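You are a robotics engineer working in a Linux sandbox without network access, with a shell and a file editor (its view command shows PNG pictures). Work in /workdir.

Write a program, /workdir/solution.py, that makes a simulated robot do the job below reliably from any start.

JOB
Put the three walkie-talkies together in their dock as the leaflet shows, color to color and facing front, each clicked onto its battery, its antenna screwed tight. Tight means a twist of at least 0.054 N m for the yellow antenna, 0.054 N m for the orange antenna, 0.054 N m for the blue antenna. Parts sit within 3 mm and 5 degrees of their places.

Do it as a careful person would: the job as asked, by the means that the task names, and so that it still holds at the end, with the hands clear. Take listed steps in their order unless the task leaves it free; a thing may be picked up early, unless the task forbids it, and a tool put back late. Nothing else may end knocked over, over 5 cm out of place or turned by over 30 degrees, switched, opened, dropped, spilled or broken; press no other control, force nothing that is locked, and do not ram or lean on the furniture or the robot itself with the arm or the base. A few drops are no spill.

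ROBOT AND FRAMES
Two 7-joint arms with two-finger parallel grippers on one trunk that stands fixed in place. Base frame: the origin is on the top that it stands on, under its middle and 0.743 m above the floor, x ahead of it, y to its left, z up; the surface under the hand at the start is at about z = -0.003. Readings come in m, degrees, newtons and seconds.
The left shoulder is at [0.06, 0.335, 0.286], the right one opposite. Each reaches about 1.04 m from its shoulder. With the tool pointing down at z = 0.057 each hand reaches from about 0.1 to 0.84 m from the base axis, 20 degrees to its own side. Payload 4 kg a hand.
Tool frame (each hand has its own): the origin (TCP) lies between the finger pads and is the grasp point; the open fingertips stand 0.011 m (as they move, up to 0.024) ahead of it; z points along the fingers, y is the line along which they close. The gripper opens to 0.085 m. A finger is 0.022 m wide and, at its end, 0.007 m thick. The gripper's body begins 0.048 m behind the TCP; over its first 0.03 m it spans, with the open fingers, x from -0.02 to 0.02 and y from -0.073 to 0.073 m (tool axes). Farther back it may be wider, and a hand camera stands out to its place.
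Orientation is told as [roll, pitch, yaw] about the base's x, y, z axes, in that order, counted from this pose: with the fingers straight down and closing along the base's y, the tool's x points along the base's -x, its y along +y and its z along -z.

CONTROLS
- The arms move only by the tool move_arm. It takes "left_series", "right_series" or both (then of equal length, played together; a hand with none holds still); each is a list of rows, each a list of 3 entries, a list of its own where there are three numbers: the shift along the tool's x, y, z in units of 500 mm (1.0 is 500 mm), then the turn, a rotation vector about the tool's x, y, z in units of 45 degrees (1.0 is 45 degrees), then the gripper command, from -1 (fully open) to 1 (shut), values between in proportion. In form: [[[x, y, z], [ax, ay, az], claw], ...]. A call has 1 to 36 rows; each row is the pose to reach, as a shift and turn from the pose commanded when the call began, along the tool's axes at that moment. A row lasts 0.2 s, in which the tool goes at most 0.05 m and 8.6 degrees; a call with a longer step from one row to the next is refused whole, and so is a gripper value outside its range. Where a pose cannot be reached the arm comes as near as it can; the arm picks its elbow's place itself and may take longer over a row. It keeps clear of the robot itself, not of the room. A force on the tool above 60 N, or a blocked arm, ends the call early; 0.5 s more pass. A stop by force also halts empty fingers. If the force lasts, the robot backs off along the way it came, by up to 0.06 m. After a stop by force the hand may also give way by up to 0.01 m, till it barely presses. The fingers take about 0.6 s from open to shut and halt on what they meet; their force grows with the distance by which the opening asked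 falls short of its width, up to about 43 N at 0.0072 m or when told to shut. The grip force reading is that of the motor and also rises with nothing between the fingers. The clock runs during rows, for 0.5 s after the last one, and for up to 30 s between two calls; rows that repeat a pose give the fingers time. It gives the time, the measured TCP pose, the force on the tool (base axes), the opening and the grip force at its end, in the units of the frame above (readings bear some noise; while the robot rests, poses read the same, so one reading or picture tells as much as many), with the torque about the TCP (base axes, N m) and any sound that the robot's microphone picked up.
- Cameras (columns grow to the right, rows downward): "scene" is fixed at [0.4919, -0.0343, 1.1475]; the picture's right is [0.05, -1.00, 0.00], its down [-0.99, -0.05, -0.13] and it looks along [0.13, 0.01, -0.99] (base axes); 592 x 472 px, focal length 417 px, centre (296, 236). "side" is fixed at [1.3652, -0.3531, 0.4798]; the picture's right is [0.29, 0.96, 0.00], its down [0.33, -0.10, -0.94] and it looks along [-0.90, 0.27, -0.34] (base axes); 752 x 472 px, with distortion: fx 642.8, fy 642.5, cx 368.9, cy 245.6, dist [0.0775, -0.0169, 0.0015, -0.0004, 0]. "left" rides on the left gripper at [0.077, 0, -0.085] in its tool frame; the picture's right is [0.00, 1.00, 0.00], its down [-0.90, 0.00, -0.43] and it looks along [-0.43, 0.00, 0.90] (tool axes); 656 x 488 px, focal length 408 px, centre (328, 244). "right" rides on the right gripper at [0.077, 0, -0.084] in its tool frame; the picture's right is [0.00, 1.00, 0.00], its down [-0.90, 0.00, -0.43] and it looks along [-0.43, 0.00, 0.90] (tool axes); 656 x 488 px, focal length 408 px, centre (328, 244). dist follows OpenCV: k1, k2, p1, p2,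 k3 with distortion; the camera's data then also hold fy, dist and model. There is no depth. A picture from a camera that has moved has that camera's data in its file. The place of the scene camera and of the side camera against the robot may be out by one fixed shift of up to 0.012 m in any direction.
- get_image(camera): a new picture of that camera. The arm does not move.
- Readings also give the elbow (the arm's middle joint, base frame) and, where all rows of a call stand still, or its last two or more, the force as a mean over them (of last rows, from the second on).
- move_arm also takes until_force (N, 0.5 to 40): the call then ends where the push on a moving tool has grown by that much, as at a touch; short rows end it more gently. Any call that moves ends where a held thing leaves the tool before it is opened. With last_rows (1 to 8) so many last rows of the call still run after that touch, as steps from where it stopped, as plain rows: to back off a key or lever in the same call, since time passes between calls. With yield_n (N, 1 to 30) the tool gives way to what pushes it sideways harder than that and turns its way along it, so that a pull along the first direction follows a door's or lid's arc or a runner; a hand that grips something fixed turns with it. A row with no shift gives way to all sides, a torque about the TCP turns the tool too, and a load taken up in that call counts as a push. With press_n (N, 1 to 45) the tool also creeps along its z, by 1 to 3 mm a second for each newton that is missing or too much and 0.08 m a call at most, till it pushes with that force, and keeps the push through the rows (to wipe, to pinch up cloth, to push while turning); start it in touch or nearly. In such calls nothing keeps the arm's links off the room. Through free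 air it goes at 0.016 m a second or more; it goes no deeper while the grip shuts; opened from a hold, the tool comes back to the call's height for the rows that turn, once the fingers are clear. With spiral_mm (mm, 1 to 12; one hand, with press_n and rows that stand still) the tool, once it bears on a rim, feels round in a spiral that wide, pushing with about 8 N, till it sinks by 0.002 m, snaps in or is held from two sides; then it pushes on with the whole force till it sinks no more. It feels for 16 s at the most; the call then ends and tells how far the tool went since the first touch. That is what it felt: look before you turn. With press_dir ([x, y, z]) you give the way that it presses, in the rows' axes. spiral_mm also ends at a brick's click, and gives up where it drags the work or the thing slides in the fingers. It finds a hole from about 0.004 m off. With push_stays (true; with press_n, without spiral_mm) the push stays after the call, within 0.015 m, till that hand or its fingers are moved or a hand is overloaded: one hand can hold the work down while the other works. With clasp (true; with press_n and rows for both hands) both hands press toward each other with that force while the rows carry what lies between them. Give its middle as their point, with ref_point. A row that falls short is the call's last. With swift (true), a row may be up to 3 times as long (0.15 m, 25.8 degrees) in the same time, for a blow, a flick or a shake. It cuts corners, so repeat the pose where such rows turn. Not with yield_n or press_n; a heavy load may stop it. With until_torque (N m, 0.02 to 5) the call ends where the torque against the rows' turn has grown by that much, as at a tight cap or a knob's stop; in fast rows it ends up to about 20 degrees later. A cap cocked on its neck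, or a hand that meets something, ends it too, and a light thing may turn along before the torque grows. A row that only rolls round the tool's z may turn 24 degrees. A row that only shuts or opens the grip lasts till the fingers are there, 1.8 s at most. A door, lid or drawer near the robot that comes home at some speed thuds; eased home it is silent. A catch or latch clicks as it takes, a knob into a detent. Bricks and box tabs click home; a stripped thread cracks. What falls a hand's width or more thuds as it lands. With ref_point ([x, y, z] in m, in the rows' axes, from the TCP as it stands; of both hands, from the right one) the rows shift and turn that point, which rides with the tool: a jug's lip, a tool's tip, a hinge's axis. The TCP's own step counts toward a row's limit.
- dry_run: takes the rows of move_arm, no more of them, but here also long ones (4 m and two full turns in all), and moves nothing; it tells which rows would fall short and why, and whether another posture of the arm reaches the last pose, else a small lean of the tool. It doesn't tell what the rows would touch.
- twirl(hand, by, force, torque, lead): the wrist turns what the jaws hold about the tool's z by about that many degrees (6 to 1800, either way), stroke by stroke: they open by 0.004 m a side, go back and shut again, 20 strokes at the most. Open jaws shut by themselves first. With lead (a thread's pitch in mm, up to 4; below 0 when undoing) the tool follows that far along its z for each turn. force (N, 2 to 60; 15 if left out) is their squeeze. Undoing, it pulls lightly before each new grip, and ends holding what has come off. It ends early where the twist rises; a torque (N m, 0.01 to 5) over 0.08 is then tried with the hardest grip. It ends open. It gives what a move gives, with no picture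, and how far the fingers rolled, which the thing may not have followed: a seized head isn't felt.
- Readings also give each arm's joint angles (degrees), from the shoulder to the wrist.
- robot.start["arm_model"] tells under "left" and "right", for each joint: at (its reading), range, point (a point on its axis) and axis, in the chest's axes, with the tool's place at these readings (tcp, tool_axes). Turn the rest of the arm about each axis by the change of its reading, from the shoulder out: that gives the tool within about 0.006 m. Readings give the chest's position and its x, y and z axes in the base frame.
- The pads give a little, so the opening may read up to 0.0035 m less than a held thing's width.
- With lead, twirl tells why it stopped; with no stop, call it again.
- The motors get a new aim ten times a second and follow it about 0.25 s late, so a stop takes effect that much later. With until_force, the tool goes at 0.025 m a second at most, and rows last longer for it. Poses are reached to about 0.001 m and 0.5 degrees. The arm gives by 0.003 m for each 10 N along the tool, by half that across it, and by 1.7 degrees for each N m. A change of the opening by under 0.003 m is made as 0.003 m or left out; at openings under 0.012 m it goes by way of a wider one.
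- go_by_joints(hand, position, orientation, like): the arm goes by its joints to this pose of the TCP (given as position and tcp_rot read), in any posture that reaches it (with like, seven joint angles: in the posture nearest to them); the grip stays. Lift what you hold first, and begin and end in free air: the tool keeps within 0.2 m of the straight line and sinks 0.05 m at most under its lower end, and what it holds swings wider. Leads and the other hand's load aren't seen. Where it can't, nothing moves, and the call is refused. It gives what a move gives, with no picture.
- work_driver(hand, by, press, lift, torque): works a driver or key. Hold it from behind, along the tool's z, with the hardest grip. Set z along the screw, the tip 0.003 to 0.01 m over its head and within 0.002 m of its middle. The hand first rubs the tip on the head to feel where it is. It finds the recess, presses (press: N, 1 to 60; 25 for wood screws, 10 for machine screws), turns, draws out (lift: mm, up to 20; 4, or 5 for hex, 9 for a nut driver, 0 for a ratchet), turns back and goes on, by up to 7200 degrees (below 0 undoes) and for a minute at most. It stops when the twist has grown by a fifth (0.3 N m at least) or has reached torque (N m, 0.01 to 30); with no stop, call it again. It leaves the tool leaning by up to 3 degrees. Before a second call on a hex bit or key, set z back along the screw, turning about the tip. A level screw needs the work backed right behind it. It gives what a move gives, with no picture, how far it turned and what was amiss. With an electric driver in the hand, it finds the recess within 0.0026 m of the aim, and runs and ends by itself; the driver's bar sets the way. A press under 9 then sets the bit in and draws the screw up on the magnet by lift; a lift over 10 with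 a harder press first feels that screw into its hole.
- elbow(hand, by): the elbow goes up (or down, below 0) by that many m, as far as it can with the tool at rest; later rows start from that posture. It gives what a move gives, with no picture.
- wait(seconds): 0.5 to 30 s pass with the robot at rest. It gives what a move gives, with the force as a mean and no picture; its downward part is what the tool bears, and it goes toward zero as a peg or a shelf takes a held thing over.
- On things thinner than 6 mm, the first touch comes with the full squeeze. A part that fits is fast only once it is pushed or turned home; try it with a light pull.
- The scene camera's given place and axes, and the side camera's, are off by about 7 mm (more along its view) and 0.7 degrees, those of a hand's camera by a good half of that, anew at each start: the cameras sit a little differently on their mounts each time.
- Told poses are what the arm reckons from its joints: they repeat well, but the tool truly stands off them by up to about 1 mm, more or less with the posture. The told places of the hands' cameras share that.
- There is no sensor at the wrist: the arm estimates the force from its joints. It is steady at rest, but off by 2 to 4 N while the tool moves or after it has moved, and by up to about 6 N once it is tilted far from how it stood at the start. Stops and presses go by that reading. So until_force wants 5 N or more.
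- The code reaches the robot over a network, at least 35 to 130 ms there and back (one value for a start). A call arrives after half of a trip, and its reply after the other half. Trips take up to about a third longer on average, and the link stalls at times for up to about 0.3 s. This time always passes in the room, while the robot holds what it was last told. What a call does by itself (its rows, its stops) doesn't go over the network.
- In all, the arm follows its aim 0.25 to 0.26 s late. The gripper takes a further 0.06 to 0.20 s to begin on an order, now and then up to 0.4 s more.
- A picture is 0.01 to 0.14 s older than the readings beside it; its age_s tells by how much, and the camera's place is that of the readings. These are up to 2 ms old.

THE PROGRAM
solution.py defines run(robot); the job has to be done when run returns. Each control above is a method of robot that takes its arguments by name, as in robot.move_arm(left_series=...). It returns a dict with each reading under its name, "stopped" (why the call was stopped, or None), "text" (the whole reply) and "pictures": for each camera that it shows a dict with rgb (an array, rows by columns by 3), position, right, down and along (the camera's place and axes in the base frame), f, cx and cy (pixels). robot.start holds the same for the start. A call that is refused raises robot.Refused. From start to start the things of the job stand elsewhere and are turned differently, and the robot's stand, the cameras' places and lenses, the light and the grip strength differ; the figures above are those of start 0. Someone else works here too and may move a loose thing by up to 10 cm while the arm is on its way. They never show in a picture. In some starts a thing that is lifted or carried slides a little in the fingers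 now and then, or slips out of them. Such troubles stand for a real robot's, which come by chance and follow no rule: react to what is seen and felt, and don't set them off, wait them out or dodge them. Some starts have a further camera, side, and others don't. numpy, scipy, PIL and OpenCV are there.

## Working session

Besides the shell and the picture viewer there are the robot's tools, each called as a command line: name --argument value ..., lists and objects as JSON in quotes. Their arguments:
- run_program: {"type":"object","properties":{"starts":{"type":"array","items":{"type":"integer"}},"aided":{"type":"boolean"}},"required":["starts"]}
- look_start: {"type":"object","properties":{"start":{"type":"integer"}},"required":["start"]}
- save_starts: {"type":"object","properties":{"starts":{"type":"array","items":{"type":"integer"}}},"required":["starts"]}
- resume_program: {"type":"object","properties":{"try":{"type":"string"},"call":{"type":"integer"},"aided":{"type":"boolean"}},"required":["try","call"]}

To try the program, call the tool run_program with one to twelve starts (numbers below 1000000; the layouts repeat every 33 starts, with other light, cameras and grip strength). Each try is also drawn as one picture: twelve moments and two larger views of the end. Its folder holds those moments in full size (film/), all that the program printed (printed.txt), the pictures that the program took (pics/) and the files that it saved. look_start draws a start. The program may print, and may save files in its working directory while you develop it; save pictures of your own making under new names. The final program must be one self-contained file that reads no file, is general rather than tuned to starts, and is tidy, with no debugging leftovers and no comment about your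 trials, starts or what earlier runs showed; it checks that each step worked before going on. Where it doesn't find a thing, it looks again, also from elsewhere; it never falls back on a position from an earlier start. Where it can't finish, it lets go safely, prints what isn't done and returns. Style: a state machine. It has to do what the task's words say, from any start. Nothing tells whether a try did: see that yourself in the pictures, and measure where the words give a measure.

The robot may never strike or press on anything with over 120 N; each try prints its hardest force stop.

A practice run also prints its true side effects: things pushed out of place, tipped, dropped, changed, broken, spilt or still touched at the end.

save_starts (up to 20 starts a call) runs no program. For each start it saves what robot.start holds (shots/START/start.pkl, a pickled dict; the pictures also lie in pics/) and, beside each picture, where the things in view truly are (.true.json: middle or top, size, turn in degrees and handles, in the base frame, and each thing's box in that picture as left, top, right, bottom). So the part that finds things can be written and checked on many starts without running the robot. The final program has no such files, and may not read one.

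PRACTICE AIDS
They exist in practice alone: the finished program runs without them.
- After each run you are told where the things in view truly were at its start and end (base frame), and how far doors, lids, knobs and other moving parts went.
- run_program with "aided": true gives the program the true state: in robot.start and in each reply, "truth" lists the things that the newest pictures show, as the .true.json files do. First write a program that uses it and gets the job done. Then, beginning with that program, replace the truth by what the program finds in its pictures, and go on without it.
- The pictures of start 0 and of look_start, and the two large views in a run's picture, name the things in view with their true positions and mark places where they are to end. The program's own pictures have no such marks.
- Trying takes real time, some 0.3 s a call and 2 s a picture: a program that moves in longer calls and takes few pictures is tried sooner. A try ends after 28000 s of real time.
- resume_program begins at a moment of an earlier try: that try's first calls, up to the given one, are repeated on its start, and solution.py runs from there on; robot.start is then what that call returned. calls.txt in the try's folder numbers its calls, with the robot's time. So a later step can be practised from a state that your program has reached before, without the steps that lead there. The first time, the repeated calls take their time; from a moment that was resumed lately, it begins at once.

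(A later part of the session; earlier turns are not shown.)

```bash
cd /workdir && cat dev/src/70_hands.py dev/src/60_plan.py
```

```text
# ---------------------------------------------------------------- moving and looking

class Hands:
    """Moves and looks with one arm at a time; the other waits aside."""

    def __init__(self, robot):
        self.robot = robot
        self.arms = [Arm(robot, side) for side in ("left", "right")]
        self.arm, self.grip_width = self.arms[0], 0.0
        self.scene = Scene(self.arms)

    def travel(self, arm, goal):
        """Make the arm the working one and take it to the goal; False if it does not get there."""
        if arm is not self.arm:
            self.park()
            self.arm = arm
        self.straighten()
        return self.go(goal)

    def straighten(self):
        """Bring a sagging elbow up, and turn a shoulder round that stands back to front."""
        arm = self.arm
        if abs(arm.joints[2]) > 50 * DEG:
            arm.raise_elbow()
        if abs(arm.joints[2]) > 90 * DEG:
            _, heading, *_, yaw = arm.to_polar(arm.pose)
            if any(self.go(arm.from_polar([0.38, heading + aside, 0.12, 0, 0, np.clip(yaw, -1.5, 1.5)]))
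                   for aside in (0, 0.6, -0.6)):
                arm.unwind()

    def go(self, goal):
        """Take the best free way to the goal; False if there is none or the arm falls short."""
        arm = self.arm
        balls, held = hand_balls(max(arm.opening, arm.asked_opening)), self.scene.held
        if held:
            points = np.array(list(itertools.product(*np.linspace(held.low, held.high, 4).T)))
            balls = np.vstack([balls, np.insert(apply(self.scene.in_hand, points), 3, 0.001, axis=1)])
        ways = [self.scene.lifted(track, balls) for track in arm.tracks(goal)]
        ways = [way for way in ways if arm.allows(way)
                and clearance(arm.forearm(way), FOREARM_BALLS, self.scene.fence).min() > 0]
        for way in sorted(ways, key=lambda way: self.scene.cost_of(way) * (1 + arm.rearing(way).mean()))[:5]:
            if arm.can_follow(way):
                self.move([pose for before, pose in zip(way, way[1:-1]) if not np.allclose(before, pose)] + [goal])
                distance, angle = gap(arm.pose, goal)
                return distance < 0.006 and angle < 3 * DEG
        return False

    def move(self, poses, **options):
        went = self.arm.follow(poses, **options)
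        self.check_hold()
        if not went:
            raise Setback(f"the {self.arm.side} arm was stopped: {self.arm.stopped}")

    def check_hold(self):
        scene, part = self.scene, self.scene.held
        if part:
            part.pose = self.arm.pose @ scene.in_hand
            scene.last_seen[part.key] = part.middle
            if self.arm.opening < self.grip_width - 0.007:
                self.put_down_here()
                raise Setback(f"the {part} slipped out of the grasp")

    def park(self):
        arm = self.arm
        yaw = np.clip(arm.to_polar(arm.pose)[5], -1.5, 1.5)
        for heading in np.sign(arm.shoulder[1]) * np.array([60, 40, 80]) * DEG:
            if self.travel(arm, arm.from_polar([0.43, heading, 0.1, 0, 0, yaw])):
                return
        raise Setback(f"the {arm.side} arm finds no way aside")

    def park_both(self):
        for self.arm in sorted(self.arms, key=lambda arm: arm is not self.arm):
            self.park()

    def photo(self, camera=None):
        picture = self.robot.get_image(camera=camera or self.arm.side)["pictures"]
        return View(picture[camera]) if camera else View(picture[self.arm.side], self.arm)

    def look(self, target, distance, arms, lean=(0, 0, 0), dislike=None):
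        """A view of the target from the handiest pose, or None. `dislike` prices tool poses."""
        options = []
        for arm in [self.arm] if self.scene.held else arms:
            poses, costs = viewpoints(self.scene, arm, target, distance, np.multiply(lean, DEG))
            costs += [0.4 * gap(arm.pose, pose)[1] + 1.5 * (arm is not self.arm) for pose in poses]
            costs += dislike(poses) if dislike else 0
            options += [(cost, arm, pose) for cost, pose in zip(costs, poses) if np.isfinite(cost)]
        for _, arm, pose in sorted(options, key=lambda option: option[0])[:24:4]:
            if not self.scene.held and arm.pose[2, 3] > self.scene.level + 0.07:
                arm.asked_opening = WIDE_OPEN
            if self.travel(arm, pose):
                return self.photo()
        return None

    def take(self, part, grasp):
        """From the stand-off, close the fingers on the part and lift it a little."""
        arm, goal = self.arm, part.pose @ grasp.pose
        self.move([goal @ shift(-Z * (STAND_OFF - 0.005))])
        if arm.feel_toward(goal, 10) and gap(arm.pose, goal)[0] > 0.004:
            raise Setback(f"the fingers met something on their way to the {part}")
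        arm.set_fingers(0)
        if abs(arm.opening - grasp.width + 0.001) > 0.004:
            raise Setback(f"the fingers did not close squarely on the {part}")
        miss = step_of(between(arm.pose, goal)) * [1, 0, 1, 0, 1, 0]
        self.scene.in_hand, self.grip_width = nudge(miss) @ np.linalg.inv(grasp.pose), arm.opening
        self.scene.held, part.sunk_to = self.scene.loose.pop(part.key), -np.inf
        self.move([shift(Z * 0.024) @ arm.pose], stride=0.008)

    def hand_for(self, pose, height):
        """The tool pose that has the held part that high above the pose."""
        return shift(Z * height) @ pose @ np.linalg.inv(self.scene.in_hand)

    def carry_over(self, pose, height):
        """Bring the held part that high over the pose and look at it; False if there is no way."""
        arrived = self.travel(self.arm, self.hand_for(pose, height))
        self.scene.notice(self.photo())
        return arrived

    def lower_onto(self, pose, height):
        """Bring the held part down from that height; returns how far above the pose it rests."""
        self.move([self.hand_for(pose, height - 0.002)])
        for force in (7, 12):
            self.arm.feel_toward(self.hand_for(pose, -0.006), force)
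            self.check_hold()
            proud = self.scene.held.pose[2, 3] - pose[2, 3]
            if proud < 0.005:
                break
        return proud

    def stroke(self, start, angle, opening):
        """Grip an antenna in the start pose, turn it and let go; returns the twist that it held."""
        arm = self.arm
        self.move([start], stride=0.01)
        arm.set_fingers(opening)
        if arm.opening < ANTENNA_WIDTH - 0.003:
            raise Setback("the antenna is not between the fingers")
        self.move([start @ nudge([0, 0, THREAD_PITCH * angle / (2 * np.pi), 0, 0, angle])])
        loaded = arm.moment[2]
        arm.set_fingers(ANTENNA_WIDTH + FINGER_PLAY)
        return loaded - arm.moment[2]

    def let_go(self):
        self.arm.set_fingers(min(self.arm.opening + FINGER_PLAY + 0.002, WIDE_OPEN))
        self.scene.held = None

    def put_down_here(self):
        """Lower whatever is between the fingers until it rests, and let go."""
        arm, self.scene.held = self.arm, None
        if arm.opening > 0.005:
            arm.feel_toward(shift(Z * (self.scene.level - arm.pose[2, 3])) @ arm.pose, 6)
            self.let_go()
            arm.back_off()


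# ---------------------------------------------------------------- planning

# `pose` is the tool's in the part's frame.
Grasp = namedtuple("Grasp", "name pose width tilt cost")
# One pick and place. `stop` is where the part is set down, or None if it goes into its seat.
Hop = namedtuple("Hop", "cost key arm grasp stop")


def grasps_of(part):
    """Grasps across the part's width and depth, tilted from straight down to level."""
    grasps, top = [], part.body[2] - 0.026
    for spin in range(0, 360, 30 if part.kind == "antenna" else 90):
        width = part.body[0 if spin % 180 else 1]
        for tilt in (0, 15, -15, 30, -30, 45, -45, 60, -60, 90, -90):
            for height in (top, part.body[2] / 2, 0.02) if abs(tilt) == 90 else (top,):
                depth = np.interp(abs(tilt), (45, 90), (-0.003, 0.0055)) - fingertip_lead(width)
                pose = (shift(Z * height) @ turn(Z * spin * DEG) @ TOOL_DOWN
                        @ turn(Y * tilt * DEG) @ shift(Z * depth))
                grasps.append(Grasp((spin, tilt, height), pose, width, abs(tilt), 10 * width))
    return grasps


def hold_costs(scene, arms, part, poses, grasps):
    """What it costs to hold the part, by arm, pose and grasp: infinite where it can't be done."""
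    blocks = scene.fixtures + scene.blocks(part.key) + list(scene.holders.values())
    costs = np.full((len(arms), len(poses), len(grasps)), np.inf)
    for column, grasp in enumerate(grasps):
        tools, balls = poses @ grasp.pose, hand_balls(grasp.width + FINGER_PLAY)
        balls[balls[:, 3] > 0.02, 3] += 0.008
        lowest = (apply(tools, balls[:, :3])[..., 2] - balls[:, 3])[:, balls[:, 3] > 0.012].min(1)
        rows = np.flatnonzero((tools[:, 2, 2] < -0.45) & (np.abs(tools[:, 2, 1]) < 0.4)
                              & (lowest > scene.level + TRAY_RIM + 0.005))
        tools = tools[rows]
        stages = np.array([tools, tools @ shift(-Z * 0.02), tools @ shift(-Z * STAND_OFF),
                           shift(Z * 0.11) @ tools])
        room = clearance(stages, balls, blocks).min(0)
        common = np.where(room > 0, 2 * ramp(room, 0.006, 0) ** 2, np.inf) + 2 * (1 + tools[:, 2, 2])
        for layer, arm in enumerate(arms):
            free = clearance(arm.forearm(tools), FOREARM_BALLS, scene.fence) > 0.01
            costs[layer, rows[free], column] = (common + arm.strain(stages).max(0))[free]
    return costs


def plan(scene, arms, part, surcharge):
    """The first hop of the cheapest way from the part's place into its seat, or None.

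    `surcharge(arm, grasp)` adds to the cost of that first hop.
    """
    grasps, yaws = grasps_of(part), np.arange(0, 360, 30) * DEG
    seat = scene.in_seat(part.key).pose
    seats = [seat @ turn(Z * yaw) for yaw in (yaws if part.kind == "antenna" else [0])]
    lying = [face for face in FACES[1:] if turn(face)[2, :3] @ part.pose[2, :3] > 0.7]
    stops = [resting(part, face, yaw, spot, scene.level)
             for spot in scene.free_spots(part.middle) for face in [FACES[0], *lying] for yaw in yaws]
    poses = np.array([part.pose, *stops, *seats])
    holding = hold_costs(scene, arms, part, poses, grasps)
    taking = holding + [grasp.cost for grasp in grasps]
    holding[:, -len(seats):] += [(grasp.tilt / 20) ** 2 if grasp.tilt <= 45 else np.inf for grasp in grasps]

    stopover = (8 if part.kind == "antenna" else 2) + scene.brink(poses[:, :3, 3]) + 2 * sum(
        np.linalg.norm(poses[:, :3, 3] - end[:3, 3], axis=1) for end in (part.pose, seat))
    to_go = np.r_[np.full(1 + len(stops), np.inf), np.zeros(len(seats))]
    for _ in range(3):
        onward = (holding + to_go[:, None]).min(1, keepdims=True)
        to_go[1:-len(seats)] = ((taking + onward).min((0, 2)) + stopover)[1:-len(seats)]
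    first = np.array([[surcharge(arm, grasp) for grasp in grasps] for arm in arms])
    totals = holding + to_go[:, None] + (first if part is scene.held else first + taking[:, 0])[:, None]
    layer, row, column = np.unravel_index(totals.argmin(), totals.shape)
    if np.isinf(totals.min()):
        return None
    return Hop(totals.min(), part.key, arms[layer], grasps[column], poses[row] if row <= len(stops) else None)


def viewpoints(scene, arm, target, distance, lean):
    """Tool poses from which the arm's camera sees the target from that far, and their costs."""
    sideways = np.cross(unit((target - arm.shoulder) * [1, 1, 0]), Z)
    aim = turn(lean) @ shift(-apply(arm.lens, np.array([[0, -0.08 * distance, distance]]))[0])
    tilts, yaws = np.array(list(itertools.product((0, 15, -15, 30, 45), range(0, 360, 15)))).T * DEG
    poses = np.array([shift(target) @ turn(sideways * tilt) @ turn(Z * yaw) @ TOOL_DOWN @ aim
                      for tilt, yaw in zip(tilts, yaws)])
    room = clearance(poses, hand_balls(WIDE_OPEN), scene.fixtures + scene.blocks())
    free = (room > 0.02) & (poses[:, 2, 3] > scene.level + scene.headroom)
    return poses, np.where(free, arm.strain(poses) + np.abs(tilts) / (15 * DEG), np.inf)


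def roll_range(scene, arm, point, but):
    """A run of upright tool poses, 10 degrees apart, that the wrist can roll through with ease."""
    upright = shift(point) @ TOOL_DOWN
    rolls = np.arange(-140, 141, 10) * DEG
    poses = np.array([upright @ turn(Z * (roll - arm.posture(upright).roll)) for roll in rolls])
    room = clearance(poses, hand_balls(0.03), scene.fixtures + scene.blocks(but))
    free = (room > 0.002) & np.isfinite(arm.strain(shift(Z * STAND_OFF) @ poses))
    runs = [np.arange(first, last) for first in range(len(rolls))
            for last in range(first, min(first + 15, len(rolls)) + 1) if free[first:last].all()]
    return poses[max(runs, key=lambda run: (len(run), -abs(rolls[run].sum())))]
```

```bash
cd /workdir && cat dev/src/40_arm.py dev/src/50_scene.py
```

```text
# ---------------------------------------------------------------- arms

WIDE_OPEN, FINGER_PLAY, STAND_OFF = 0.085, 0.009, 0.07
BOWS = [(0.08, 0), (-0.08, 0)] + [(0, aside) for aside in (0, 0.05, -0.05, 0.1, -0.1, 0.17, -0.17, 0.26, -0.26)]
FOREARM_BALLS = np.array([(0, 0, -back, 0.06) for back in (0.08, 0.16, 0.24, 0.32)])


def fingertip_lead(opening):
    """How far the fingertips stand ahead of the TCP; they swing on links of 57.5 mm."""
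    return np.sqrt(0.0575 ** 2 - (0.037 - (WIDE_OPEN - opening) / 2) ** 2) - 0.033


def hand_balls(opening):
    """Balls that cover fingers, gripper, camera and wrist, in the tool frame."""
    tip, pad = fingertip_lead(opening), opening / 2
    finger = [(0.0075, pad + 0.004, tip - 0.0035, 0.0045), (0, pad + 0.004, tip - 0.0035, 0.0045),
              (0.007, pad + 0.005, tip - 0.012, 0.0055), (0.006, pad + 0.007, tip - 0.021, 0.007),
              (0.006, pad + 0.008, tip - 0.033, 0.008), (0.004, pad + 0.019, tip - 0.051, 0.014),
              (0.008, pad / 2 + 0.02, -0.06, 0.013), (0, pad / 3 + 0.044, -0.072, 0.018),
              (0, 0.035, -0.095, 0.03)]
    balls = {(sx * x, sy * y, z, r) for x, y, z, r in finger for sx in (-1, 1) for sy in (-1, 1)}
    balls |= {(0, 0, -0.105, 0.043), (0, 0, -0.15, 0.05), (0, 0, -0.2, 0.05), (0, 0, -0.255, 0.055),
              (0, 0, -0.31, 0.065), (0.055, 0, -0.12, 0.025)}
    for side in (-1, 1):
        balls |= {(0.083, side * 0.01, -0.098, 0.028), (0.058, side * 0.025, -0.17, 0.035)}
    return np.array(sorted(balls))


Posture = namedtuple("Posture", "stretch heading stoop swing bend roll")


class Arm:
    """One arm: its readings, what it can reach, and its moves."""

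    def __init__(self, robot, side):
        self.robot, self.side = robot, side
        model = robot.start["arm_model"][side]
        joints = np.array(model["point"] + [model["tcp"]])
        self.shoulder = joints[1] + robot.start["chest position"]
        self.upper, self.fore, self.hand = np.linalg.norm(joints[3::2] - joints[1:7:2], axis=1)
        self.roll_sign = np.sign(np.dot(model["axis"][6], joints[7] - joints[5]))
        self.asked_opening = WIDE_OPEN
        self.lens_error, self.white = np.eye(4), np.ones(3, np.float32)
        self.note(robot.start)
        self.lens = between(self.pose, camera_pose(robot.start["pictures"][side]))

    def note(self, reply):
        def reading(name):
            return np.array(reply[f"{self.side}_{name}"])

        tilt = Rotation.from_euler("xyz", reading("tcp_rot"), degrees=True).as_rotvec()
        self.pose = shift(reading("position")) @ turn(tilt) @ TOOL_DOWN
        self.joints = reading("joint angles") * DEG
        self.force, self.moment = reading("contact_force"), reading("moment")
        self.opening = float(reading("opening"))
        self.stopped, self.heard = reply["stopped"], str(reply.get("heard", ""))

    def forearm(self, poses):
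        """For tool poses, the frame at the wrist with z along the forearm and y along the elbow's axis."""
        wrist = poses[..., :3, 3] - self.hand * poses[..., :3, 2] - self.shoulder
        stretch, outward = np.linalg.norm(wrist, axis=-1, keepdims=True), unit(wrist * [1, 1, 0])
        cosine = (stretch ** 2 + self.fore ** 2 - self.upper ** 2) / (2 * stretch * self.fore)
        slope = np.arcsin(wrist[..., 2:] / stretch) - np.arccos(np.clip(cosine, -1, 1))
        along, axis = outward * np.cos(slope) + Z * np.sin(slope), np.cross(Z, outward)
        frames = poses.copy()
        frames[..., :3, :] = np.stack([np.cross(axis, along), axis, along, wrist + self.shoulder], -1)
        return frames

    def posture(self, poses):
        """With the elbow up: the wrist's distance and heading, the upper arm's slant, the wrist's angles."""
        _, axis, along, wrist = np.moveaxis(self.forearm(poses)[..., :3, :], -1, 0)
        tool_x, tool_z, reach = poses[..., :3, 0], poses[..., :3, 2], wrist - self.shoulder
        hinge = unit(np.cross(along, tool_z))
        return Posture(np.linalg.norm(reach, axis=-1), bearing(reach), angle_about(axis, Z, reach - self.fore * along),
                       angle_about(along, axis, hinge), angle_about(hinge, along, tool_z),
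                       angle_about(tool_z, np.cross(tool_z, hinge), tool_x))

    def loads(self, poses):
        """How near each pose comes to each of the arm's limits: 1 at the limit, 0 or less at ease."""
        stretch, heading, _, swing, bend, roll = self.posture(poses)
        return np.stack([(stretch - self.upper - self.fore + 0.06) / 0.048, (0.31 - stretch) / 0.052,
                         (np.abs(heading) - 130 * DEG) / (40 * DEG), (np.abs(swing) - 60 * DEG) / (55 * DEG),
                         (bend - 98 * DEG) / (15 * DEG), (32 * DEG - bend) / (20 * DEG),
                         (np.abs(roll) - 150 * DEG) / (22 * DEG)], -1)

    def rearing(self, poses):
        """From 0 to 1 as the upper arm comes upright, where the shoulder tends to turn back to front."""
        return ramp(self.posture(poses).stoop, 16 * DEG, 0)

    def strain(self, poses):
        """How awkward each pose is: 0 at ease, infinite out of reach."""
        loads, roll = np.maximum(self.loads(poses), 0), np.abs(self.posture(poses).roll)
        unease = dot(loads, loads) + 0.6 * ramp(roll, np.pi / 2, np.pi) ** 2 + 0.4 * self.rearing(poses)
        return np.where(loads.max(-1) > 1, np.inf, unease)

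    def allows(self, way):
        """Whether the way keeps about within the limits, the wrist's roll apart."""
        loads = self.loads(way)[:, :-1]
        return (loads < np.maximum(loads[0], 1) + 0.2).all()

    def to_polar(self, pose):
        """A pose as radius, heading and height about the shoulder, lean (two numbers) and yaw."""
        offset = pose[:3, 3] - self.shoulder
        local = turn(-Z * bearing(offset)) @ pose
        lean = unit(np.cross(-Z, local[:3, 2])) * np.arccos(np.clip(-local[2, 2], -1, 1))
        yaw = bearing((turn(-lean) @ local)[:3, 0])
        return np.array([np.hypot(*offset[:2]), bearing(offset), offset[2], *lean[:2], yaw])

    def from_polar(self, polar):
        radius, heading, height, lean_x, lean_y, yaw = polar
        return (shift(self.shoulder) @ turn(Z * heading) @ shift([radius, 0, height])
                @ turn([lean_x, lean_y, 0]) @ turn(Z * (yaw + np.pi)) @ TOOL_DOWN)

    def tracks(self, goal):
        """Ways round the shoulder to the goal, some bowed aside, with no regard to what is in them."""
        first, last = self.to_polar(self.pose), self.to_polar(goal)
        near, ahead = wrap(last[5] - first[5]), turn(Z * bearing(goal[:3, 3] - self.pose[:3, 3]))[:3, :2]
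        leaning = np.abs([first[3:5], last[3:5]]).max() > 20 * DEG
        for spin, righting in itertools.product((near, near - np.sign(near) * 2 * np.pi), range(1 + leaning)):
            last[5] = first[5] + spin
            count = np.abs((last - first) / [0.025, 0.025 / last[0], 0.04, 0.1, 0.1, 0.13]).max()
            polar = np.linspace(first, last, int(count) + 3)
            bow = np.sin(np.linspace(0, np.pi, len(polar)))[:, None]
            polar[:, 3:5] *= 1 - righting * bow
            direct = np.array([self.from_polar(point) for point in polar])
            if abs(np.unwrap(np.r_[self.roll_sign * self.joints[6], self.posture(direct).roll])[-1]) < 182 * DEG:
                for offset in BOWS:
                    track = direct.copy()
                    track[:, :3, 3] += bow * (ahead @ offset)
                    yield track

    def rows(self, poses, start):
        """The poses as rows of a call; turns past a half circle are counted on, not wrapped."""
        claw = float(np.clip(1 - 2 * self.asked_opening / WIDE_OPEN, -1, 1))
        rows, spin = [], np.zeros(3)
        for pose in poses:
            offset, short_way = np.split(step_of(between(start, pose)), 2)
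            spin = min(short_way, short_way - 2 * np.pi * unit(short_way),
                       key=lambda way: np.linalg.norm(way - spin))
            rows.append([(offset / 0.5).tolist(), (spin / (45 * DEG)).tolist(), claw])
        return {f"{self.side}_series": rows}

    def follow(self, corners, stride=0.045, swing=8.3 * DEG, **options):
        """Go in straight lines through the poses; False if the move was stopped."""
        poses = [self.pose]
        for corner in corners:
            start = poses[-1]
            count = max(1, int(np.ceil(np.max(np.divide(gap(start, corner), (stride, swing))))))
            step = step_of(between(start, corner))
            poses += [start @ nudge(step * (i + 1) / count) for i in range(count)]
        for i in range(1, len(poses), 36):
            self.note(self.robot.move_arm(**self.rows(poses[i:i + 36], poses[i - 1]), **options))
            if self.stopped:
                return False
        return True

    def can_follow(self, way):
        picks = np.unique(np.linspace(0, len(way) - 1, 24).round().astype(int))
        return "short" not in self.robot.dry_run(**self.rows(way[picks], self.pose))["text"]

    def set_fingers(self, opening):
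        self.asked_opening = opening
        self.follow([self.pose])

    def feel_toward(self, pose, force=8):
        """Go slowly to the pose; True if something was touched on the way."""
        return not self.follow([pose], stride=0.005, until_force=force)

    def back_off(self, distance=STAND_OFF):
        self.follow([self.pose @ shift(-Z * distance)], stride=0.015)

    def unwind(self):
        """Turn a shoulder that stands back to front; the tool has to be high in free air."""
        like = np.r_[wrap(self.joints[:3] * [1, -1, 1] + [np.pi, 0, np.pi]), self.joints[3:]]
        angles = Rotation.from_matrix((self.pose @ TOOL_DOWN)[:3, :3]).as_euler("xyz", degrees=True)
        with contextlib.suppress(self.robot.Refused):
            self.note(self.robot.go_by_joints(hand=self.side, position=self.pose[:3, 3].tolist(),
                                              orientation=angles.tolist(), like=(like / DEG).tolist()))

    def raise_elbow(self):
        with contextlib.suppress(self.robot.Refused):
            self.note(self.robot.elbow(hand=self.side, by=0.25))


# ---------------------------------------------------------------- what is known

PARTS = list(itertools.product(KINDS, COLOURS))
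SEATS = {"battery": (0, 0, 0), "radio": (0, 0, BATTERY_HEIGHT),
         "antenna": (STUD_X, 0, BATTERY_HEIGHT + RADIO_HEIGHT + 0.0005)}
SLIDING = np.array([0.0003, 0.0003, 0.006, 0.004, 0.004, 0.004])
SWINGING = np.array([0.004, 0.0003, 0.004, 0.004, 0.1, 0.004])
DOCK_DRIFT = np.array([0.004, 0.004, 0, 0, 0, 0.03])
FAIR_FIT = 0.55
CARRY_HEIGHT, BERTH = 0.04, 0.02


class Scene:
    """Where things are. A part is loose, held, seated in the dock, or else not found."""

    def __init__(self, arms):
        self.dock = self.leaflet = self.held = self.in_hand = self.table_tint = None
        self.loose, self.seated, self.last_seen, self.holders = {}, set(), {}, {}
        self.fixtures = [Block(np.eye(4), (-0.1, -0.06, 0), (0.06, 0.06, 1))]
        self.fixtures += [Block(shift(arm.shoulder), (-0.06, -0.06, -0.3), (0.06, 0.06, 0.1)) for arm in arms]
        self.fence, self.headroom = [], LEAFLET_HEIGHT + 0.025
        self.bare, self.inland, self.bad_spots = np.zeros((MAP_CELLS, MAP_CELLS), bool), None, []

    @property
    def level(self):
        return self.dock.pose[2, 3] - DOCK_HEIGHT if self.dock else 0.0

    def beside_dock(self, x, y):
        return apply(self.dock.pose, np.array([[x, y, -0.01]]))[0]

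    def in_seat(self, key):
        kind, colour = key
        pose = self.dock.pose @ shift([POCKET_X[colour], 0, -POCKET_DEPTH]) @ shift(SEATS[kind])
        return Thing(kind, colour, pose, self.dock.pose[2, 3])

    def things(self, but=None):
        known = [self.dock, self.leaflet, self.held, *self.loose.values(), *map(self.in_seat, self.seated)]
        return [thing for thing in known if thing and thing.key != but]

    def blocks(self, but=None):
        return [thing.block() for thing in self.things(but) if thing not in (self.leaflet, self.held)]

    def fence_leaflet(self, doubt):
        half, step = LEAFLET_HALF + doubt, LEAFLET_HEIGHT / 6
        self.fence = [Block(self.leaflet.pose, (-half, LEAFLET_RUN * height, 0), (half, LEAFLET_DEPTH, height + step))
                      for height in step * np.arange(6)]
        self.fixtures += self.fence

    def lifted(self, track, balls):
        """The track, raised so that the balls pass over all things; its ends go straight up and down."""
        way = track.copy()
        if self.held:
            way[:, 2, 3] = track[[0, -1], 2, 3].min()
        centres, radii = apply(way, balls[:, :3]), balls[:, 3]
        from_ends = np.minimum(*(np.linalg.norm((centres - end)[..., :2], axis=-1) for end in centres[[0, -1]]))
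        berth = radii + np.minimum(0.6 * from_ends, BERTH)
        lowest = np.full(berth.shape, self.level + (CARRY_HEIGHT if self.held else self.headroom))
        for block in self.fixtures + self.blocks():
            lowest = np.maximum(lowest, np.where(block.distance_in_plan(centres) < berth, block.top + BERTH, -1))
        heights = way[:, 2, 3] + np.maximum(lowest + radii - centres[..., 2], 0).max(1)
        heights = maximum_filter1d(heights, 3)
        heights[[0, -1]] = np.maximum(heights, track[:, 2, 3])[[0, -1]]
        way[:, 2, 3] = np.minimum(np.maximum.accumulate(heights), np.maximum.accumulate(heights[::-1])[::-1])
        return np.concatenate([track[:1], way, track[-1:]])

    def cost_of(self, way):
        """Its length; with a part in the hand, weighted by how far and where that could fall."""
        places, weights = way[:, :3, 3], 1
        if self.held:
            weights = (places[1:, 2] - self.level) ** 2 * (1 + 10 * self.brink(places[1:]) ** 2)
        return np.sum(weights * np.linalg.norm(np.diff(places, axis=0), axis=1))

    def notice(self, view, expected=None):
        """Bring all that the view shows up to date; the expected part has to be in it."""
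        if self.held:
            self.follow_held(view)
        self.follow_dock(view)
        confirmed = self.seated | {self.held and self.held.key}
        for key, part in list(self.loose.items()):
            if key == expected or share_in_view(view, part, self.things(key)) > 0.75:
                if settle(view, part, self.things(key)) > FAIR_FIT + 0.07:
                    confirmed.add(key)
                else:
                    del self.loose[key]
        for colour in COLOURS:
            for part in spot_parts(view, colour, self.dock, self.things()):
                if part.key not in confirmed:
                    confirmed.add(part.key)
                    self.loose[part.key] = part
        for key in confirmed & set(self.loose):
            part = self.loose[key]
            self.last_seen[key] = part.middle
            if part.kind != "antenna":
                weigh_sides(view, part, self.things(key))
            elif part.sunk_to > self.level + HOLDER_HEIGHT:
                self.holders[key] = Block(part.pose, (-0.012, -0.012, 0), (0.012, 0.012, HOLDER_HEIGHT))
        self.map_bare_table(view)

    def follow_held(self, view):
        """Fit the held part: it may slide down in the fingers and, less readily, swing in them."""
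        part, hand, others = self.held, view.arm.pose, self.things(self.held.key)
        slid, mark = fit_near(view, part, others, SLIDING, np.outer((0, 0.01, 0.02), -Z))
        swung = part.at(slid.pose)
        refine(swung, [view], others, SWINGING, (24, 10, 4, 3), axes=hand)
        better = grade(view, swung, others) > mark + 0.5 * gap(slid.pose, swung.pose)[1]
        part.pose = swung.pose if better else slid.pose
        self.in_hand = between(hand, part.pose)

    def follow_dock(self, view):
        """Fit the dock anew if the view is from right over it or shows most of it."""
        dock, others = self.dock, self.things(self.dock.key)
        overhead = dock.block().distance_in_plan(view.arm.pose[:3, 3]) < 0.03
        if share_in_view(view, dock, others) > (0.1 if overhead else 0.7):
            offsets = np.outer((0, 0.009, -0.009, 0.02, -0.02), dock.pose[:3, 0])
            fit, mark = fit_near(view, dock, others, DOCK_DRIFT, offsets)
            if mark < GOOD_FIT:
                raise DockMoved("the dock is not where it was")
            self.dock = fit

    def accept_dock(self, view, dock):
        """Take a rough sighting as the dock if it can be fitted to the view."""
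        former, self.dock = self.dock, dock
        if former:
            dock.pose = shift(view.on_level(view.project(dock.middle), former.middle[2]) - dock.middle) @ dock.pose
        for reach in (14, 8, 3):
            refine(dock, [view], self.things(dock.key), [0.02, 0.02, 0 if former else 0.01, 0, 0, 0.1], [reach])
        if share_in_view(view, dock, []) < 0.7 or grade(view, dock, self.things(dock.key)) < FAIR_FIT + 0.07:
            self.dock = former
        return self.dock is dock

    def is_seated(self, view, key):
        part, others = self.in_seat(key), self.things(key)
        if share_in_view(view, part, others) < 0.25:
            return True
        refine(part, [view], others, [0.002, 0.002, 0.001, 0.01, 0.01, 0.03], (6, 3))
        return grade(view, part, others) > FAIR_FIT

    def map_bare_table(self, view):
        """Mark the cells that have the table's colour, and how far inside its outline each cell lies."""
        rgb, shown = plan_view(view, np.log(view.rgb), self.level)
        tint = rgb - rgb.mean(-1, keepdims=True)
        if self.table_tint is None:
            beside = np.abs(self.dock.block().distance(map_points(self.level)) - 0.04) < 0.02
            self.table_tint = np.median(tint[shown & beside], axis=0)
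        tolerance = max(0.06, 0.45 * np.linalg.norm(self.table_tint))
        self.bare |= shown & (np.linalg.norm(tint - self.table_tint, axis=-1) < tolerance)
        top = cv2.morphologyEx(np.uint8(self.bare), cv2.MORPH_OPEN, np.ones((9, 9), np.uint8))
        top[self.dock.block().distance_in_plan(map_points(0)) == 0] = 1
        cv2.fillConvexPoly(top, cv2.convexHull(cv2.findNonZero(top)), 1)
        self.inland = cv2.distanceTransform(top, cv2.DIST_L2, 5) * CELL

    def brink(self, places):
        """From 0 for places well inside the table that has been seen, to 1 at its edge."""
        cells = (places[None, :, 1::-1] - MAP_CORNER[::-1]) / CELL
        return ramp(sample(self.inland, cells)[0], 0.2, 0.03)

    def free_spots(self, near):
        """A few places of bare table, well apart, on the way from a point to the dock."""
        room = cv2.distanceTransform(np.uint8(self.bare), cv2.DIST_L2, 5) * CELL
        places = map_points(self.level)[room > 0.06]
        for block in self.fixtures + self.blocks() + self.bad_spots:
            places = places[block.distance(places) > 0.07]
        places = places[np.linalg.norm(places - self.dock.middle, axis=1) < 0.42]
        for _ in range(6):
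            if len(places):
                detour = sum(np.linalg.norm(places - end, axis=1) ** 2 for end in (near, self.dock.middle))
                detour += 0.06 * self.brink(places)
                yield places[detour.argmin()]
                places = places[np.linalg.norm(places - places[detour.argmin()], axis=1) > 0.1]
```

```bash
cd /workdir && cat dev/src/00_head.py dev/src/10_shapes.py dev/src/30_finding.py
```

```text
"""Assemble three walkie-talkies in their dock: batteries, then radios, then antennas.

Things are found by fitting their known shapes to the hand cameras' pictures. A planner picks
the arm and the grasp, and sets a part down on the way if it has to be stood up, turned or
handed over. The class Job at the end is the state machine that runs and checks the steps.

Lengths are in metres, angles in radians; a pose is a 4 x 4 matrix in the base frame.
"""
import contextlib
import itertools
from collections import Counter, defaultdict, namedtuple
from enum import Enum

import cv2
import numpy as np
from scipy.ndimage import maximum_filter1d
from scipy.spatial.transform import Rotation

DEG = np.pi / 180
X, Y, Z = np.eye(3)
TOOL_DOWN = np.diag([-1.0, 1.0, -1.0, 1.0])


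class Setback(Exception):
    """A step did not work; the state machine decides how to go on."""


class DockMoved(Setback):
    """The dock has to be found anew."""


# ---------------------------------------------------------------- geometry

def shift(offset):
    pose = np.eye(4)
    pose[:3, 3] = offset
    return pose


def turn(rotation_vector):
    pose = np.eye(4)
    pose[:3, :3] = cv2.Rodrigues(np.asarray(rotation_vector, float))[0]
    return pose


def nudge(step):
    """The pose of a shift step[:3] with a turn step[3:]."""
    return shift(step[:3]) @ turn(step[3:])


def step_of(pose):
    return np.r_[pose[:3, 3], Rotation.from_matrix(pose[:3, :3]).as_rotvec()]


def between(first, second):
    """The second pose as seen from the first."""
    return np.linalg.inv(first) @ second


def gap(first, second):
    """Distance and angle between two poses."""
    step = step_of(between(first, second))
    return np.linalg.norm(step[:3]), np.linalg.norm(step[3:])


def apply(pose, points):
    """Points carried by one pose or by each of a stack of poses."""
    return points @ np.swapaxes(pose[..., :3, :3], -1, -2) + pose[..., None, :3, 3]


def unit(vectors):
    return vectors / np.maximum(np.linalg.norm(vectors, axis=-1, keepdims=True), 1e-12)


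def dot(first, second):
    return np.sum(first * second, axis=-1)


def wrap(angle):
    return (angle + np.pi) % (2 * np.pi) - np.pi


def bearing(vector):
    return np.arctan2(vector[..., 1], vector[..., 0])


def angle_about(axis, first, second):
    return np.arctan2(dot(axis, np.cross(first, second)), dot(first, second))


def ramp(value, zero, one):
    return np.clip((value - zero) / (one - zero), 0, 1)


class Block:
    """A box that the hand has to keep clear of, given by two corners in its own frame."""

    def __init__(self, pose, low, high):
        self.pose = pose @ shift(np.add(low, high) / 2)
        self.half = np.subtract(high, low) / 2
        self.top = self.pose[2, 3] + np.abs(self.pose[2, :3]) @ self.half

    def distance(self, points):
        beyond = np.abs((points - self.pose[:3, 3]) @ self.pose[:3, :3]) - self.half
        return np.linalg.norm(np.maximum(beyond, 0), axis=-1) + np.minimum(beyond.max(-1), 0)

    def distance_in_plan(self, points):
        return np.maximum(self.distance(points * [1, 1, 0] + Z * self.pose[2, 3]), 0)


def clearance(poses, balls, blocks):
    """For each pose, the least room between the blocks and balls (x, y, z, radius) riding on it."""
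    centres = apply(poses, balls[:, :3])
    room = np.full(centres.shape[:-2], np.inf)
    for block in blocks:
        room = np.minimum(room, (block.distance(centres) - balls[:, 3]).min(-1))
    return room


# ---------------------------------------------------------------- shapes
# Every part has its origin in the middle of its foot, z up and its front toward -y.
# The dock's origin is the middle of its top, the leaflet's the middle of its front edge.

COLOURS = ("yellow", "orange", "blue")
KINDS = ("battery", "radio", "antenna")
POCKET_X = {"yellow": -0.088, "orange": 0.0, "blue": 0.088}
DOCK_HALF, DOCK_HEIGHT, POCKET_DEPTH = (0.134, 0.05), 0.042, 0.028
HALF_WIDTH, HALF_DEPTH = 0.027, 0.016
BATTERY_HEIGHT, PLUG_HEIGHT = 0.058, 0.008
RADIO_HEIGHT, KNOB_HEIGHT, STUD_X, STUD_HEIGHT = 0.082, 0.009, -0.015, 0.005
ANTENNA_WIDTH, THREAD_PITCH, THREAD_TURNS = 0.015, 0.001, 3
LEAFLET_HALF, LEAFLET_DEPTH, LEAFLET_HEIGHT, LEAFLET_RUN = 0.215, 0.2, 0.27, 0.577
TRAY_FLOOR, TRAY_RIM, HOLDER_HEIGHT = 0.004, 0.012, 0.012

# A convex piece. Its finish is a colour, "paint" (the part's own colour), "dark", "grey", "brass"
# or "print". It sits on the face of the part's first piece that has the normal `facing`.
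Piece = namedtuple("Piece", "corners finish facing")


def box(x, y, z, finish, facing=None, rounding=0.0):
    corners = np.array(list(itertools.product(x, y, z)), float)
    if rounding:
        outward = np.sign(corners - corners.mean(0))[:, None]
        octant = unit(np.array(list(itertools.product((0.0, 1.0), repeat=3))[1:]))
        corners = (corners[:, None] + outward * rounding * (octant - 1)).reshape(-1, 3)
    return Piece(corners, finish, facing)


def cylinder(x, rings, finish, facing=None):
    angles = np.arange(20) * np.pi / 10
    return Piece(np.array([(x + radius * np.cos(a), radius * np.sin(a), z)
                           for z, radius in rings for a in angles]), finish, facing)


def span(half, middle=0.0):
    return middle - half, middle + half


SHAPES = {
    "battery": [
        box(span(HALF_WIDTH), span(HALF_DEPTH), (0, BATTERY_HEIGHT), "paint", rounding=0.0024),
        box(span(0.0176), span(0.0076), (BATTERY_HEIGHT, BATTERY_HEIGHT + PLUG_HEIGHT), "dark", Z),
        box(span(0.02), [-HALF_DEPTH], (0.032, 0.052), "print", -Y)],
    "radio": [
        box(span(HALF_WIDTH), span(HALF_DEPTH), (0, RADIO_HEIGHT), "paint", rounding=0.003),
        cylinder(0.017, [(RADIO_HEIGHT, 0.0065), (RADIO_HEIGHT + KNOB_HEIGHT, 0.0065)], "dark", Z),
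        cylinder(STUD_X, [(RADIO_HEIGHT, 0.0028), (RADIO_HEIGHT + STUD_HEIGHT, 0.0026)], "brass", Z),
        box(span(0.021), [-HALF_DEPTH], (0.008, 0.0755), "print", -Y),
        box([-HALF_WIDTH - 0.0006], span(0.007), (0.0395, 0.0685), "dark", -X)],
    "antenna": [
        cylinder(0, [(0, 0.0075), (0.038, 0.0075), (0.04, 0.0063)], "paint"),
        cylinder(0, [(0.04, 0.0059), (0.072, 0.005), (0.075, 0.0036)], "dark", Z)],
    "dock": [box(span(DOCK_HALF[0]), span(DOCK_HALF[1]), (-DOCK_HEIGHT, 0), "grey", rounding=0.004)]
    + [box(span(0.028, x), span(0.017), [0], "dark", Z) for x in POCKET_X.values()]
    + [box(span(0.03, x), span(0.009, -0.033), [0], colour, Z) for colour, x in POCKET_X.items()],
    "leaflet": [Piece(np.array([(x, y, z) for x in span(LEAFLET_HALF) for y, z in (
        (0, 0), (LEAFLET_DEPTH, 0), (LEAFLET_RUN * LEAFLET_HEIGHT, LEAFLET_HEIGHT))]), "print", None)],
}


class Thing:
    """A part, the dock or the leaflet. What lies lower than `sunk_to` is hidden in a pocket or holder."""

    def __init__(self, kind, colour=None, pose=None, sunk_to=-np.inf):
        self.kind, self.colour, self.pose, self.sunk_to = kind, colour, pose, sunk_to
        self.key, self.pieces, self.votes = (kind, colour), SHAPES[kind], np.zeros(4)
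        corners = np.vstack([piece.corners for piece in self.pieces])
        self.low, self.high = corners.min(0), corners.max(0)
        self.body = np.ptp(self.pieces[0].corners, axis=0)
        self.core = self.pieces[0].corners.min(0) + self.body / 2

    def __str__(self):
        return f"{self.colour} {self.kind}"

    def at(self, pose):
        return Thing(self.kind, self.colour, pose, self.sunk_to)

    @property
    def middle(self):
        return apply(self.pose, self.core[None])[0]

    def block(self):
        return Block(self.pose, self.low, self.high)


# ---------------------------------------------------------------- finding things

CELL = 0.005
MAP_CORNER, MAP_CELLS = np.array([-0.5, -0.9]), 360


def map_points(height):
    cells = np.moveaxis(np.indices((MAP_CELLS, MAP_CELLS)), 0, -1)
    return np.insert(MAP_CORNER + CELL * cells, 2, height, axis=-1)


def plan_view(view, image, height):
    """The image laid onto a level of the map (rows along x), and where the view shows that."""
    pixels = view.project(map_points(height))
    return sample(image, pixels), view.shows(pixels)


def spot_dock(view):
    """The likeliest place of the dock, a dark top with three labels in a row, and its score."""
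    rgb, shown = plan_view(view, view.rgb, DOCK_HEIGHT)
    rgb = cv2.GaussianBlur(rgb, (0, 0), 0.8) / np.percentile(view.light[::4, ::4], 85)
    (red, green, blue), light = cv2.split(rgb), rgb.max(-1)
    maps = {"yellow": ramp(green - blue - np.abs(red - green), -0.05, 0.3) ** 2,
            "orange": ramp(red - green - np.abs(green - blue), -0.05, 0.15) ** 2,
            "blue": ramp(blue - red, -0.05, 0.25) ** 2,
            "dark": ramp(light, 0.65, 0.15), "grey": ramp(light, 0.9, 0.45)}
    maps = {name: np.pad(np.log(np.where(shown, value, 0.2) + 0.02), 30, constant_values=-4)
            for name, value in maps.items()}
    probes = [probe for colour, x in POCKET_X.items() for side in (-1, 1)
              for probe in ((colour, x + side * 0.017, -0.033), ("dark", x + side * 0.012, 0.0),
                            ("grey", x + side * 0.022, 0.034), ("grey", x + side * 0.039, -0.025))]
    best = -np.inf, None
    for yaw in np.arange(0, 360, 3) * DEG:
        score = 0
        for name, x, y in probes:
            row, column = 30 + np.round(turn(Z * yaw)[:2, :2] @ [x, y] / CELL).astype(int)
            score = score + maps[name][row:row + MAP_CELLS, column:column + MAP_CELLS]
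        if score.max() > best[0]:
            place = MAP_CORNER + CELL * np.array(np.unravel_index(score.argmax(), score.shape))
            best = score.max(), shift([*place, DOCK_HEIGHT]) @ turn(Z * yaw)
    return np.exp(best[0] / len(probes)), Thing("dock", pose=best[1])


def calibrate_camera(arm, views, dock):
    """Fit the dock and the mounting of the arm's camera, and take its white from the dock's grey."""
    if len(views) < 3:
        return False
    refine(dock, views, [], [0.01, 0.01, 0.01, 0, 0, 0.05], (24, 12, 6, 3),
           lens_leeway=[0.003, 0.003, 0.004, 0.006, 0.006, 0.006])
    if np.median([grade(view, dock, []) for view in views]) < GOOD_FIT:
        raise DockMoved("the views of the dock do not agree")
    finishes, numbers = stencil(views[0], dock)
    white = np.median(views[0].rgb[(finishes == "grey")[numbers]], axis=0) * arm.white * [1.03, 1, 0.97]
    arm.white = np.float32(white / white.mean())
    return True


def common_points(first, second):
    """Points of texture that both views show, placed where their rays meet."""
    sift = cv2.SIFT_create()
    (spots, looks), (other_spots, other_looks) = (
        sift.detectAndCompute(view.grey, ~view.fingers) for view in (first, second))
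    if not spots or not other_spots:
        return np.zeros((0, 3))
    matches = cv2.BFMatcher(crossCheck=True).match(looks, other_looks)
    rays = first.rays([spots[match.queryIdx].pt for match in matches])
    other_rays = second.rays([other_spots[match.trainIdx].pt for match in matches])
    baseline, across = second.pose[:3, 3] - first.pose[:3, 3], np.cross(rays, other_rays)
    depth = dot(np.cross(baseline, other_rays), across) / (dot(across, across) + 1e-9)
    met = (np.abs(unit(across) @ baseline) < 0.003) & (depth > 0.15)
    return first.pose[:3, 3] + rays[met] * depth[met, None]


def spot_leaflet(points, level):
    """The leaning board that the points show, and how far it may be off sideways; or None."""
    points = points[(points[:, 2] > level + 0.02) & (points[:, 2] < level + LEAFLET_HEIGHT)]
    best, random = np.zeros(len(points), bool), np.random.default_rng(0)
    for _ in range(1500 if len(points) > 20 else 0):
        first, second, third = random.choice(points, 3, replace=False)
        normal, offsets = unit(np.cross(second - first, third - first)), points - first
        near = (np.abs(offsets @ normal) < 0.004) & (np.linalg.norm(offsets, axis=1) < 0.4)
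        if 0.4 < abs(normal[2]) < 0.6 and np.sum(near & (points[:, 2] > level + 0.1)) > 6:
            best = max(best, near, key=np.sum)
    if best.sum() < 20:
        return None, np.inf
    middle = points[best].mean(0)
    normal = np.linalg.svd(points[best] - middle, full_matrices=False)[2][2]
    frame = shift([*middle[:2], level]) @ turn(Z * (bearing(normal * normal[2]) + np.pi / 2))
    left, right = np.percentile((points[best] - middle) @ frame[:3, 0], (2, 98))
    pose = frame @ shift([(left + right) / 2, LEAFLET_RUN * (level - middle[2]), 0])
    return Thing("leaflet", pose=pose), abs(LEAFLET_HALF - 0.02 - (right - left) / 2)


FACES = (0 * X, X * np.pi / 2, -X * np.pi / 2, Y * np.pi / 2, -Y * np.pi / 2)
PAINT_AREA = {"battery": (5e-4, 9e-3), "radio": (5e-4, 12e-3), "antenna": (5e-5, 2e-3)}
AT_REST = np.array([0.01, 0.01, 0.0015, 0.002, 0.002, 0.3])
ASKEW = np.array([0.01, 0.01, 0.01, 0.2, 0.2, 0.3])
GOOD_FIT = 0.68


def resting(part, face, yaw, place, level):
    """The part's pose when it rests on the level, tipped onto a face, its middle over the place."""
    pose = turn(Z * yaw) @ turn(face) @ shift(-part.core)
    return shift([*place[:2], level + np.abs(pose[2, :3]) @ part.body / 2]) @ pose


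def largest_patch(view, colour, done):
    """The largest patch of a colour outside the mask `done`, as a mask."""
    mask = np.uint8((view.paint[colour] > 0.7) & ~done)
    mask = cv2.morphologyEx(mask, cv2.MORPH_OPEN, np.ones((3, 3), np.uint8))
    mask = cv2.morphologyEx(mask, cv2.MORPH_CLOSE, np.ones((7, 7), np.uint8))
    count, labels, stats, _ = cv2.connectedComponentsWithStats(mask)
    return labels == (1 + stats[1:, cv2.CC_STAT_AREA].argmax() if count > 1 else -1)


def guesses(view, part, place, level):
    """The five ways of resting near the place whose drawings suit the picture best."""
    every, play = int(np.ceil(view.focal / np.linalg.norm(place - view.pose[:3, 3]) / 500)), 12
    evidence = np.dstack([view.paint[part.colour], view.paint["dark"]])[::every, ::every] * 2 - 1
    evidence[view.fingers[::every, ::every] > 0] = 0
    evidence = np.pad(evidence, ((play, play), (play, play), (0, 0)))
    worth = {part.colour: (1, 0), "dark": (0, 0.7), "print": (-0.4, 0.4)}

    def slide(guess):
        finishes, numbers = stencil(view, guess)
        numbers = numbers[::every, ::every] % FINGERS
        left, top, width, height = cv2.boundingRect(numbers)
        if width == 0:
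            return -np.inf
        pattern = np.float32([worth.get(finish, (0, 0)) for finish in finishes[:numbers.max() + 1]])
        _, score, _, spot = cv2.minMaxLoc(cv2.matchTemplate(
            evidence[top:top + height + 2 * play, left:left + width + 2 * play],
            pattern[numbers[top:top + height, left:left + width]], cv2.TM_CCORR))
        pixel = view.project(guess.middle) + (np.array(spot) - play) * every
        guess.pose = shift(view.on_level(pixel, guess.middle[2]) - guess.middle) @ guess.pose
        return score

    ways = [part.at(resting(part, face, yaw * DEG, place, level)) for yaw in range(0, 360, 20)
            for face in (FACES[1:2] if part.kind == "antenna" else FACES)]
    if part.kind == "antenna":
        ways += [Thing(*part.key, shift([*place[:2], level]), level + sunk) for sunk in (0, HOLDER_HEIGHT)]
    return sorted(ways, key=slide)[-5:]


def fit_near(view, thing, others, leeway, offsets):
    """The best of the fits begun at these offsets from the thing's place, and its grade."""
    fits = [thing.at(shift(offset) @ thing.pose) for offset in offsets]
    for fit in fits:
        refine(fit, [view], others, leeway, (24, 8, 4, 3))
    return max(((fit, grade(view, fit, others)) for fit in fits), key=lambda graded: graded[1])


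def settle(view, part, others):
    """Fit a resting part to the view, letting it lie askew only if that is much better."""
    spinning = part.kind == "antenna" and part.pose[2, 2] > 0.9
    refine(part, [view], others, AT_REST * [1, 1, 1, 1, 1, not spinning])
    mark = grade(view, part, others)
    if 0.5 < mark < 0.78:
        askew = part.at(part.pose)
        refine(askew, [view], others, ASKEW, (10, 6, 4, 3))
        if grade(view, askew, others) > mark + 0.1:
            part.pose, mark = askew.pose, grade(view, askew, others) - 0.05
    return mark


def spot_parts(view, colour, dock, known):
    """The parts of a colour that the view shows besides the known things."""
    known, done = list(known), np.zeros(view.fingers.shape, bool)
    for _ in range(6):
        done |= cv2.dilate(draw(view, known)[1], np.ones((7, 7), np.uint8)) > 0
        patch = largest_patch(view, colour, done)
        if patch.sum() < 50:
            return
        centre, level = np.argwhere(patch).mean(0)[::-1], dock.pose[2, 3]
        if dock.block().distance(view.on_level(centre, level + 0.02)) > 0.021:
            level += TRAY_FLOOR - DOCK_HEIGHT
        place = view.on_level(centre, level + 0.025)
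        distance = np.linalg.norm(place - view.pose[:3, 3])
        area = patch.sum() * (distance / view.focal) ** 2
        fits = [(settle(view, guess, known), guess)
                for kind, (least, most) in PAINT_AREA.items() if least < area < most and distance < 0.6
                for guess in guesses(view, Thing(kind, colour), place, level)
                if agreement(view, guess, known) > 0.45]
        mark, part = max(fits, key=lambda fit: fit[0], default=(0, None))
        if mark > GOOD_FIT and share_in_view(view, part, known) > 0.75:
            known.append(part)
            yield part
        else:
            done |= patch


def fittings_seen(view, part, others):
    """The area of the part's labels, keys and knobs that is seen, less that which is missed."""
    finishes, numbers = stencil(view, part, others)
    fittings = np.uint8(np.isin(finishes, ("dark", "print")))[numbers]
    body = np.zeros_like(numbers)
    fill(body, cv2.convexHull(np.float32(view.project(apply(part.pose, part.pieces[0].corners)))), 1)
    beside = (cv2.dilate(fittings & ~body, np.ones((15, 15), np.uint8)) > 0) & (numbers == 0)
    backdrop = np.percentile(view.light[beside], 60) if beside.any() else 1.0
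    inside = cv2.erode(fittings, np.ones((4, 4), np.uint8)) > 0
    seen = np.where(body[inside], 1 - view.paint[part.colour][inside],
                    ramp(view.light[inside] / backdrop, 0.8, 0.55))
    return np.sum(2 * seen - 1) * (np.linalg.norm(part.middle - view.pose[:3, 3]) / view.focal) ** 2


def weigh_sides(view, part, others):
    """Count the view's vote on which way round the part is, and turn it the winning way."""
    poses = [part.pose @ shift(part.core) @ turn(axis * np.pi) @ shift(-part.core)
             for axis in (0 * X, X, Y, Z)]
    votes = part.votes + [fittings_seen(view, part.at(pose), others) for pose in poses]
    part.pose, part.votes = poses[votes.argmax()], votes[np.arange(4) ^ votes.argmax()]
```

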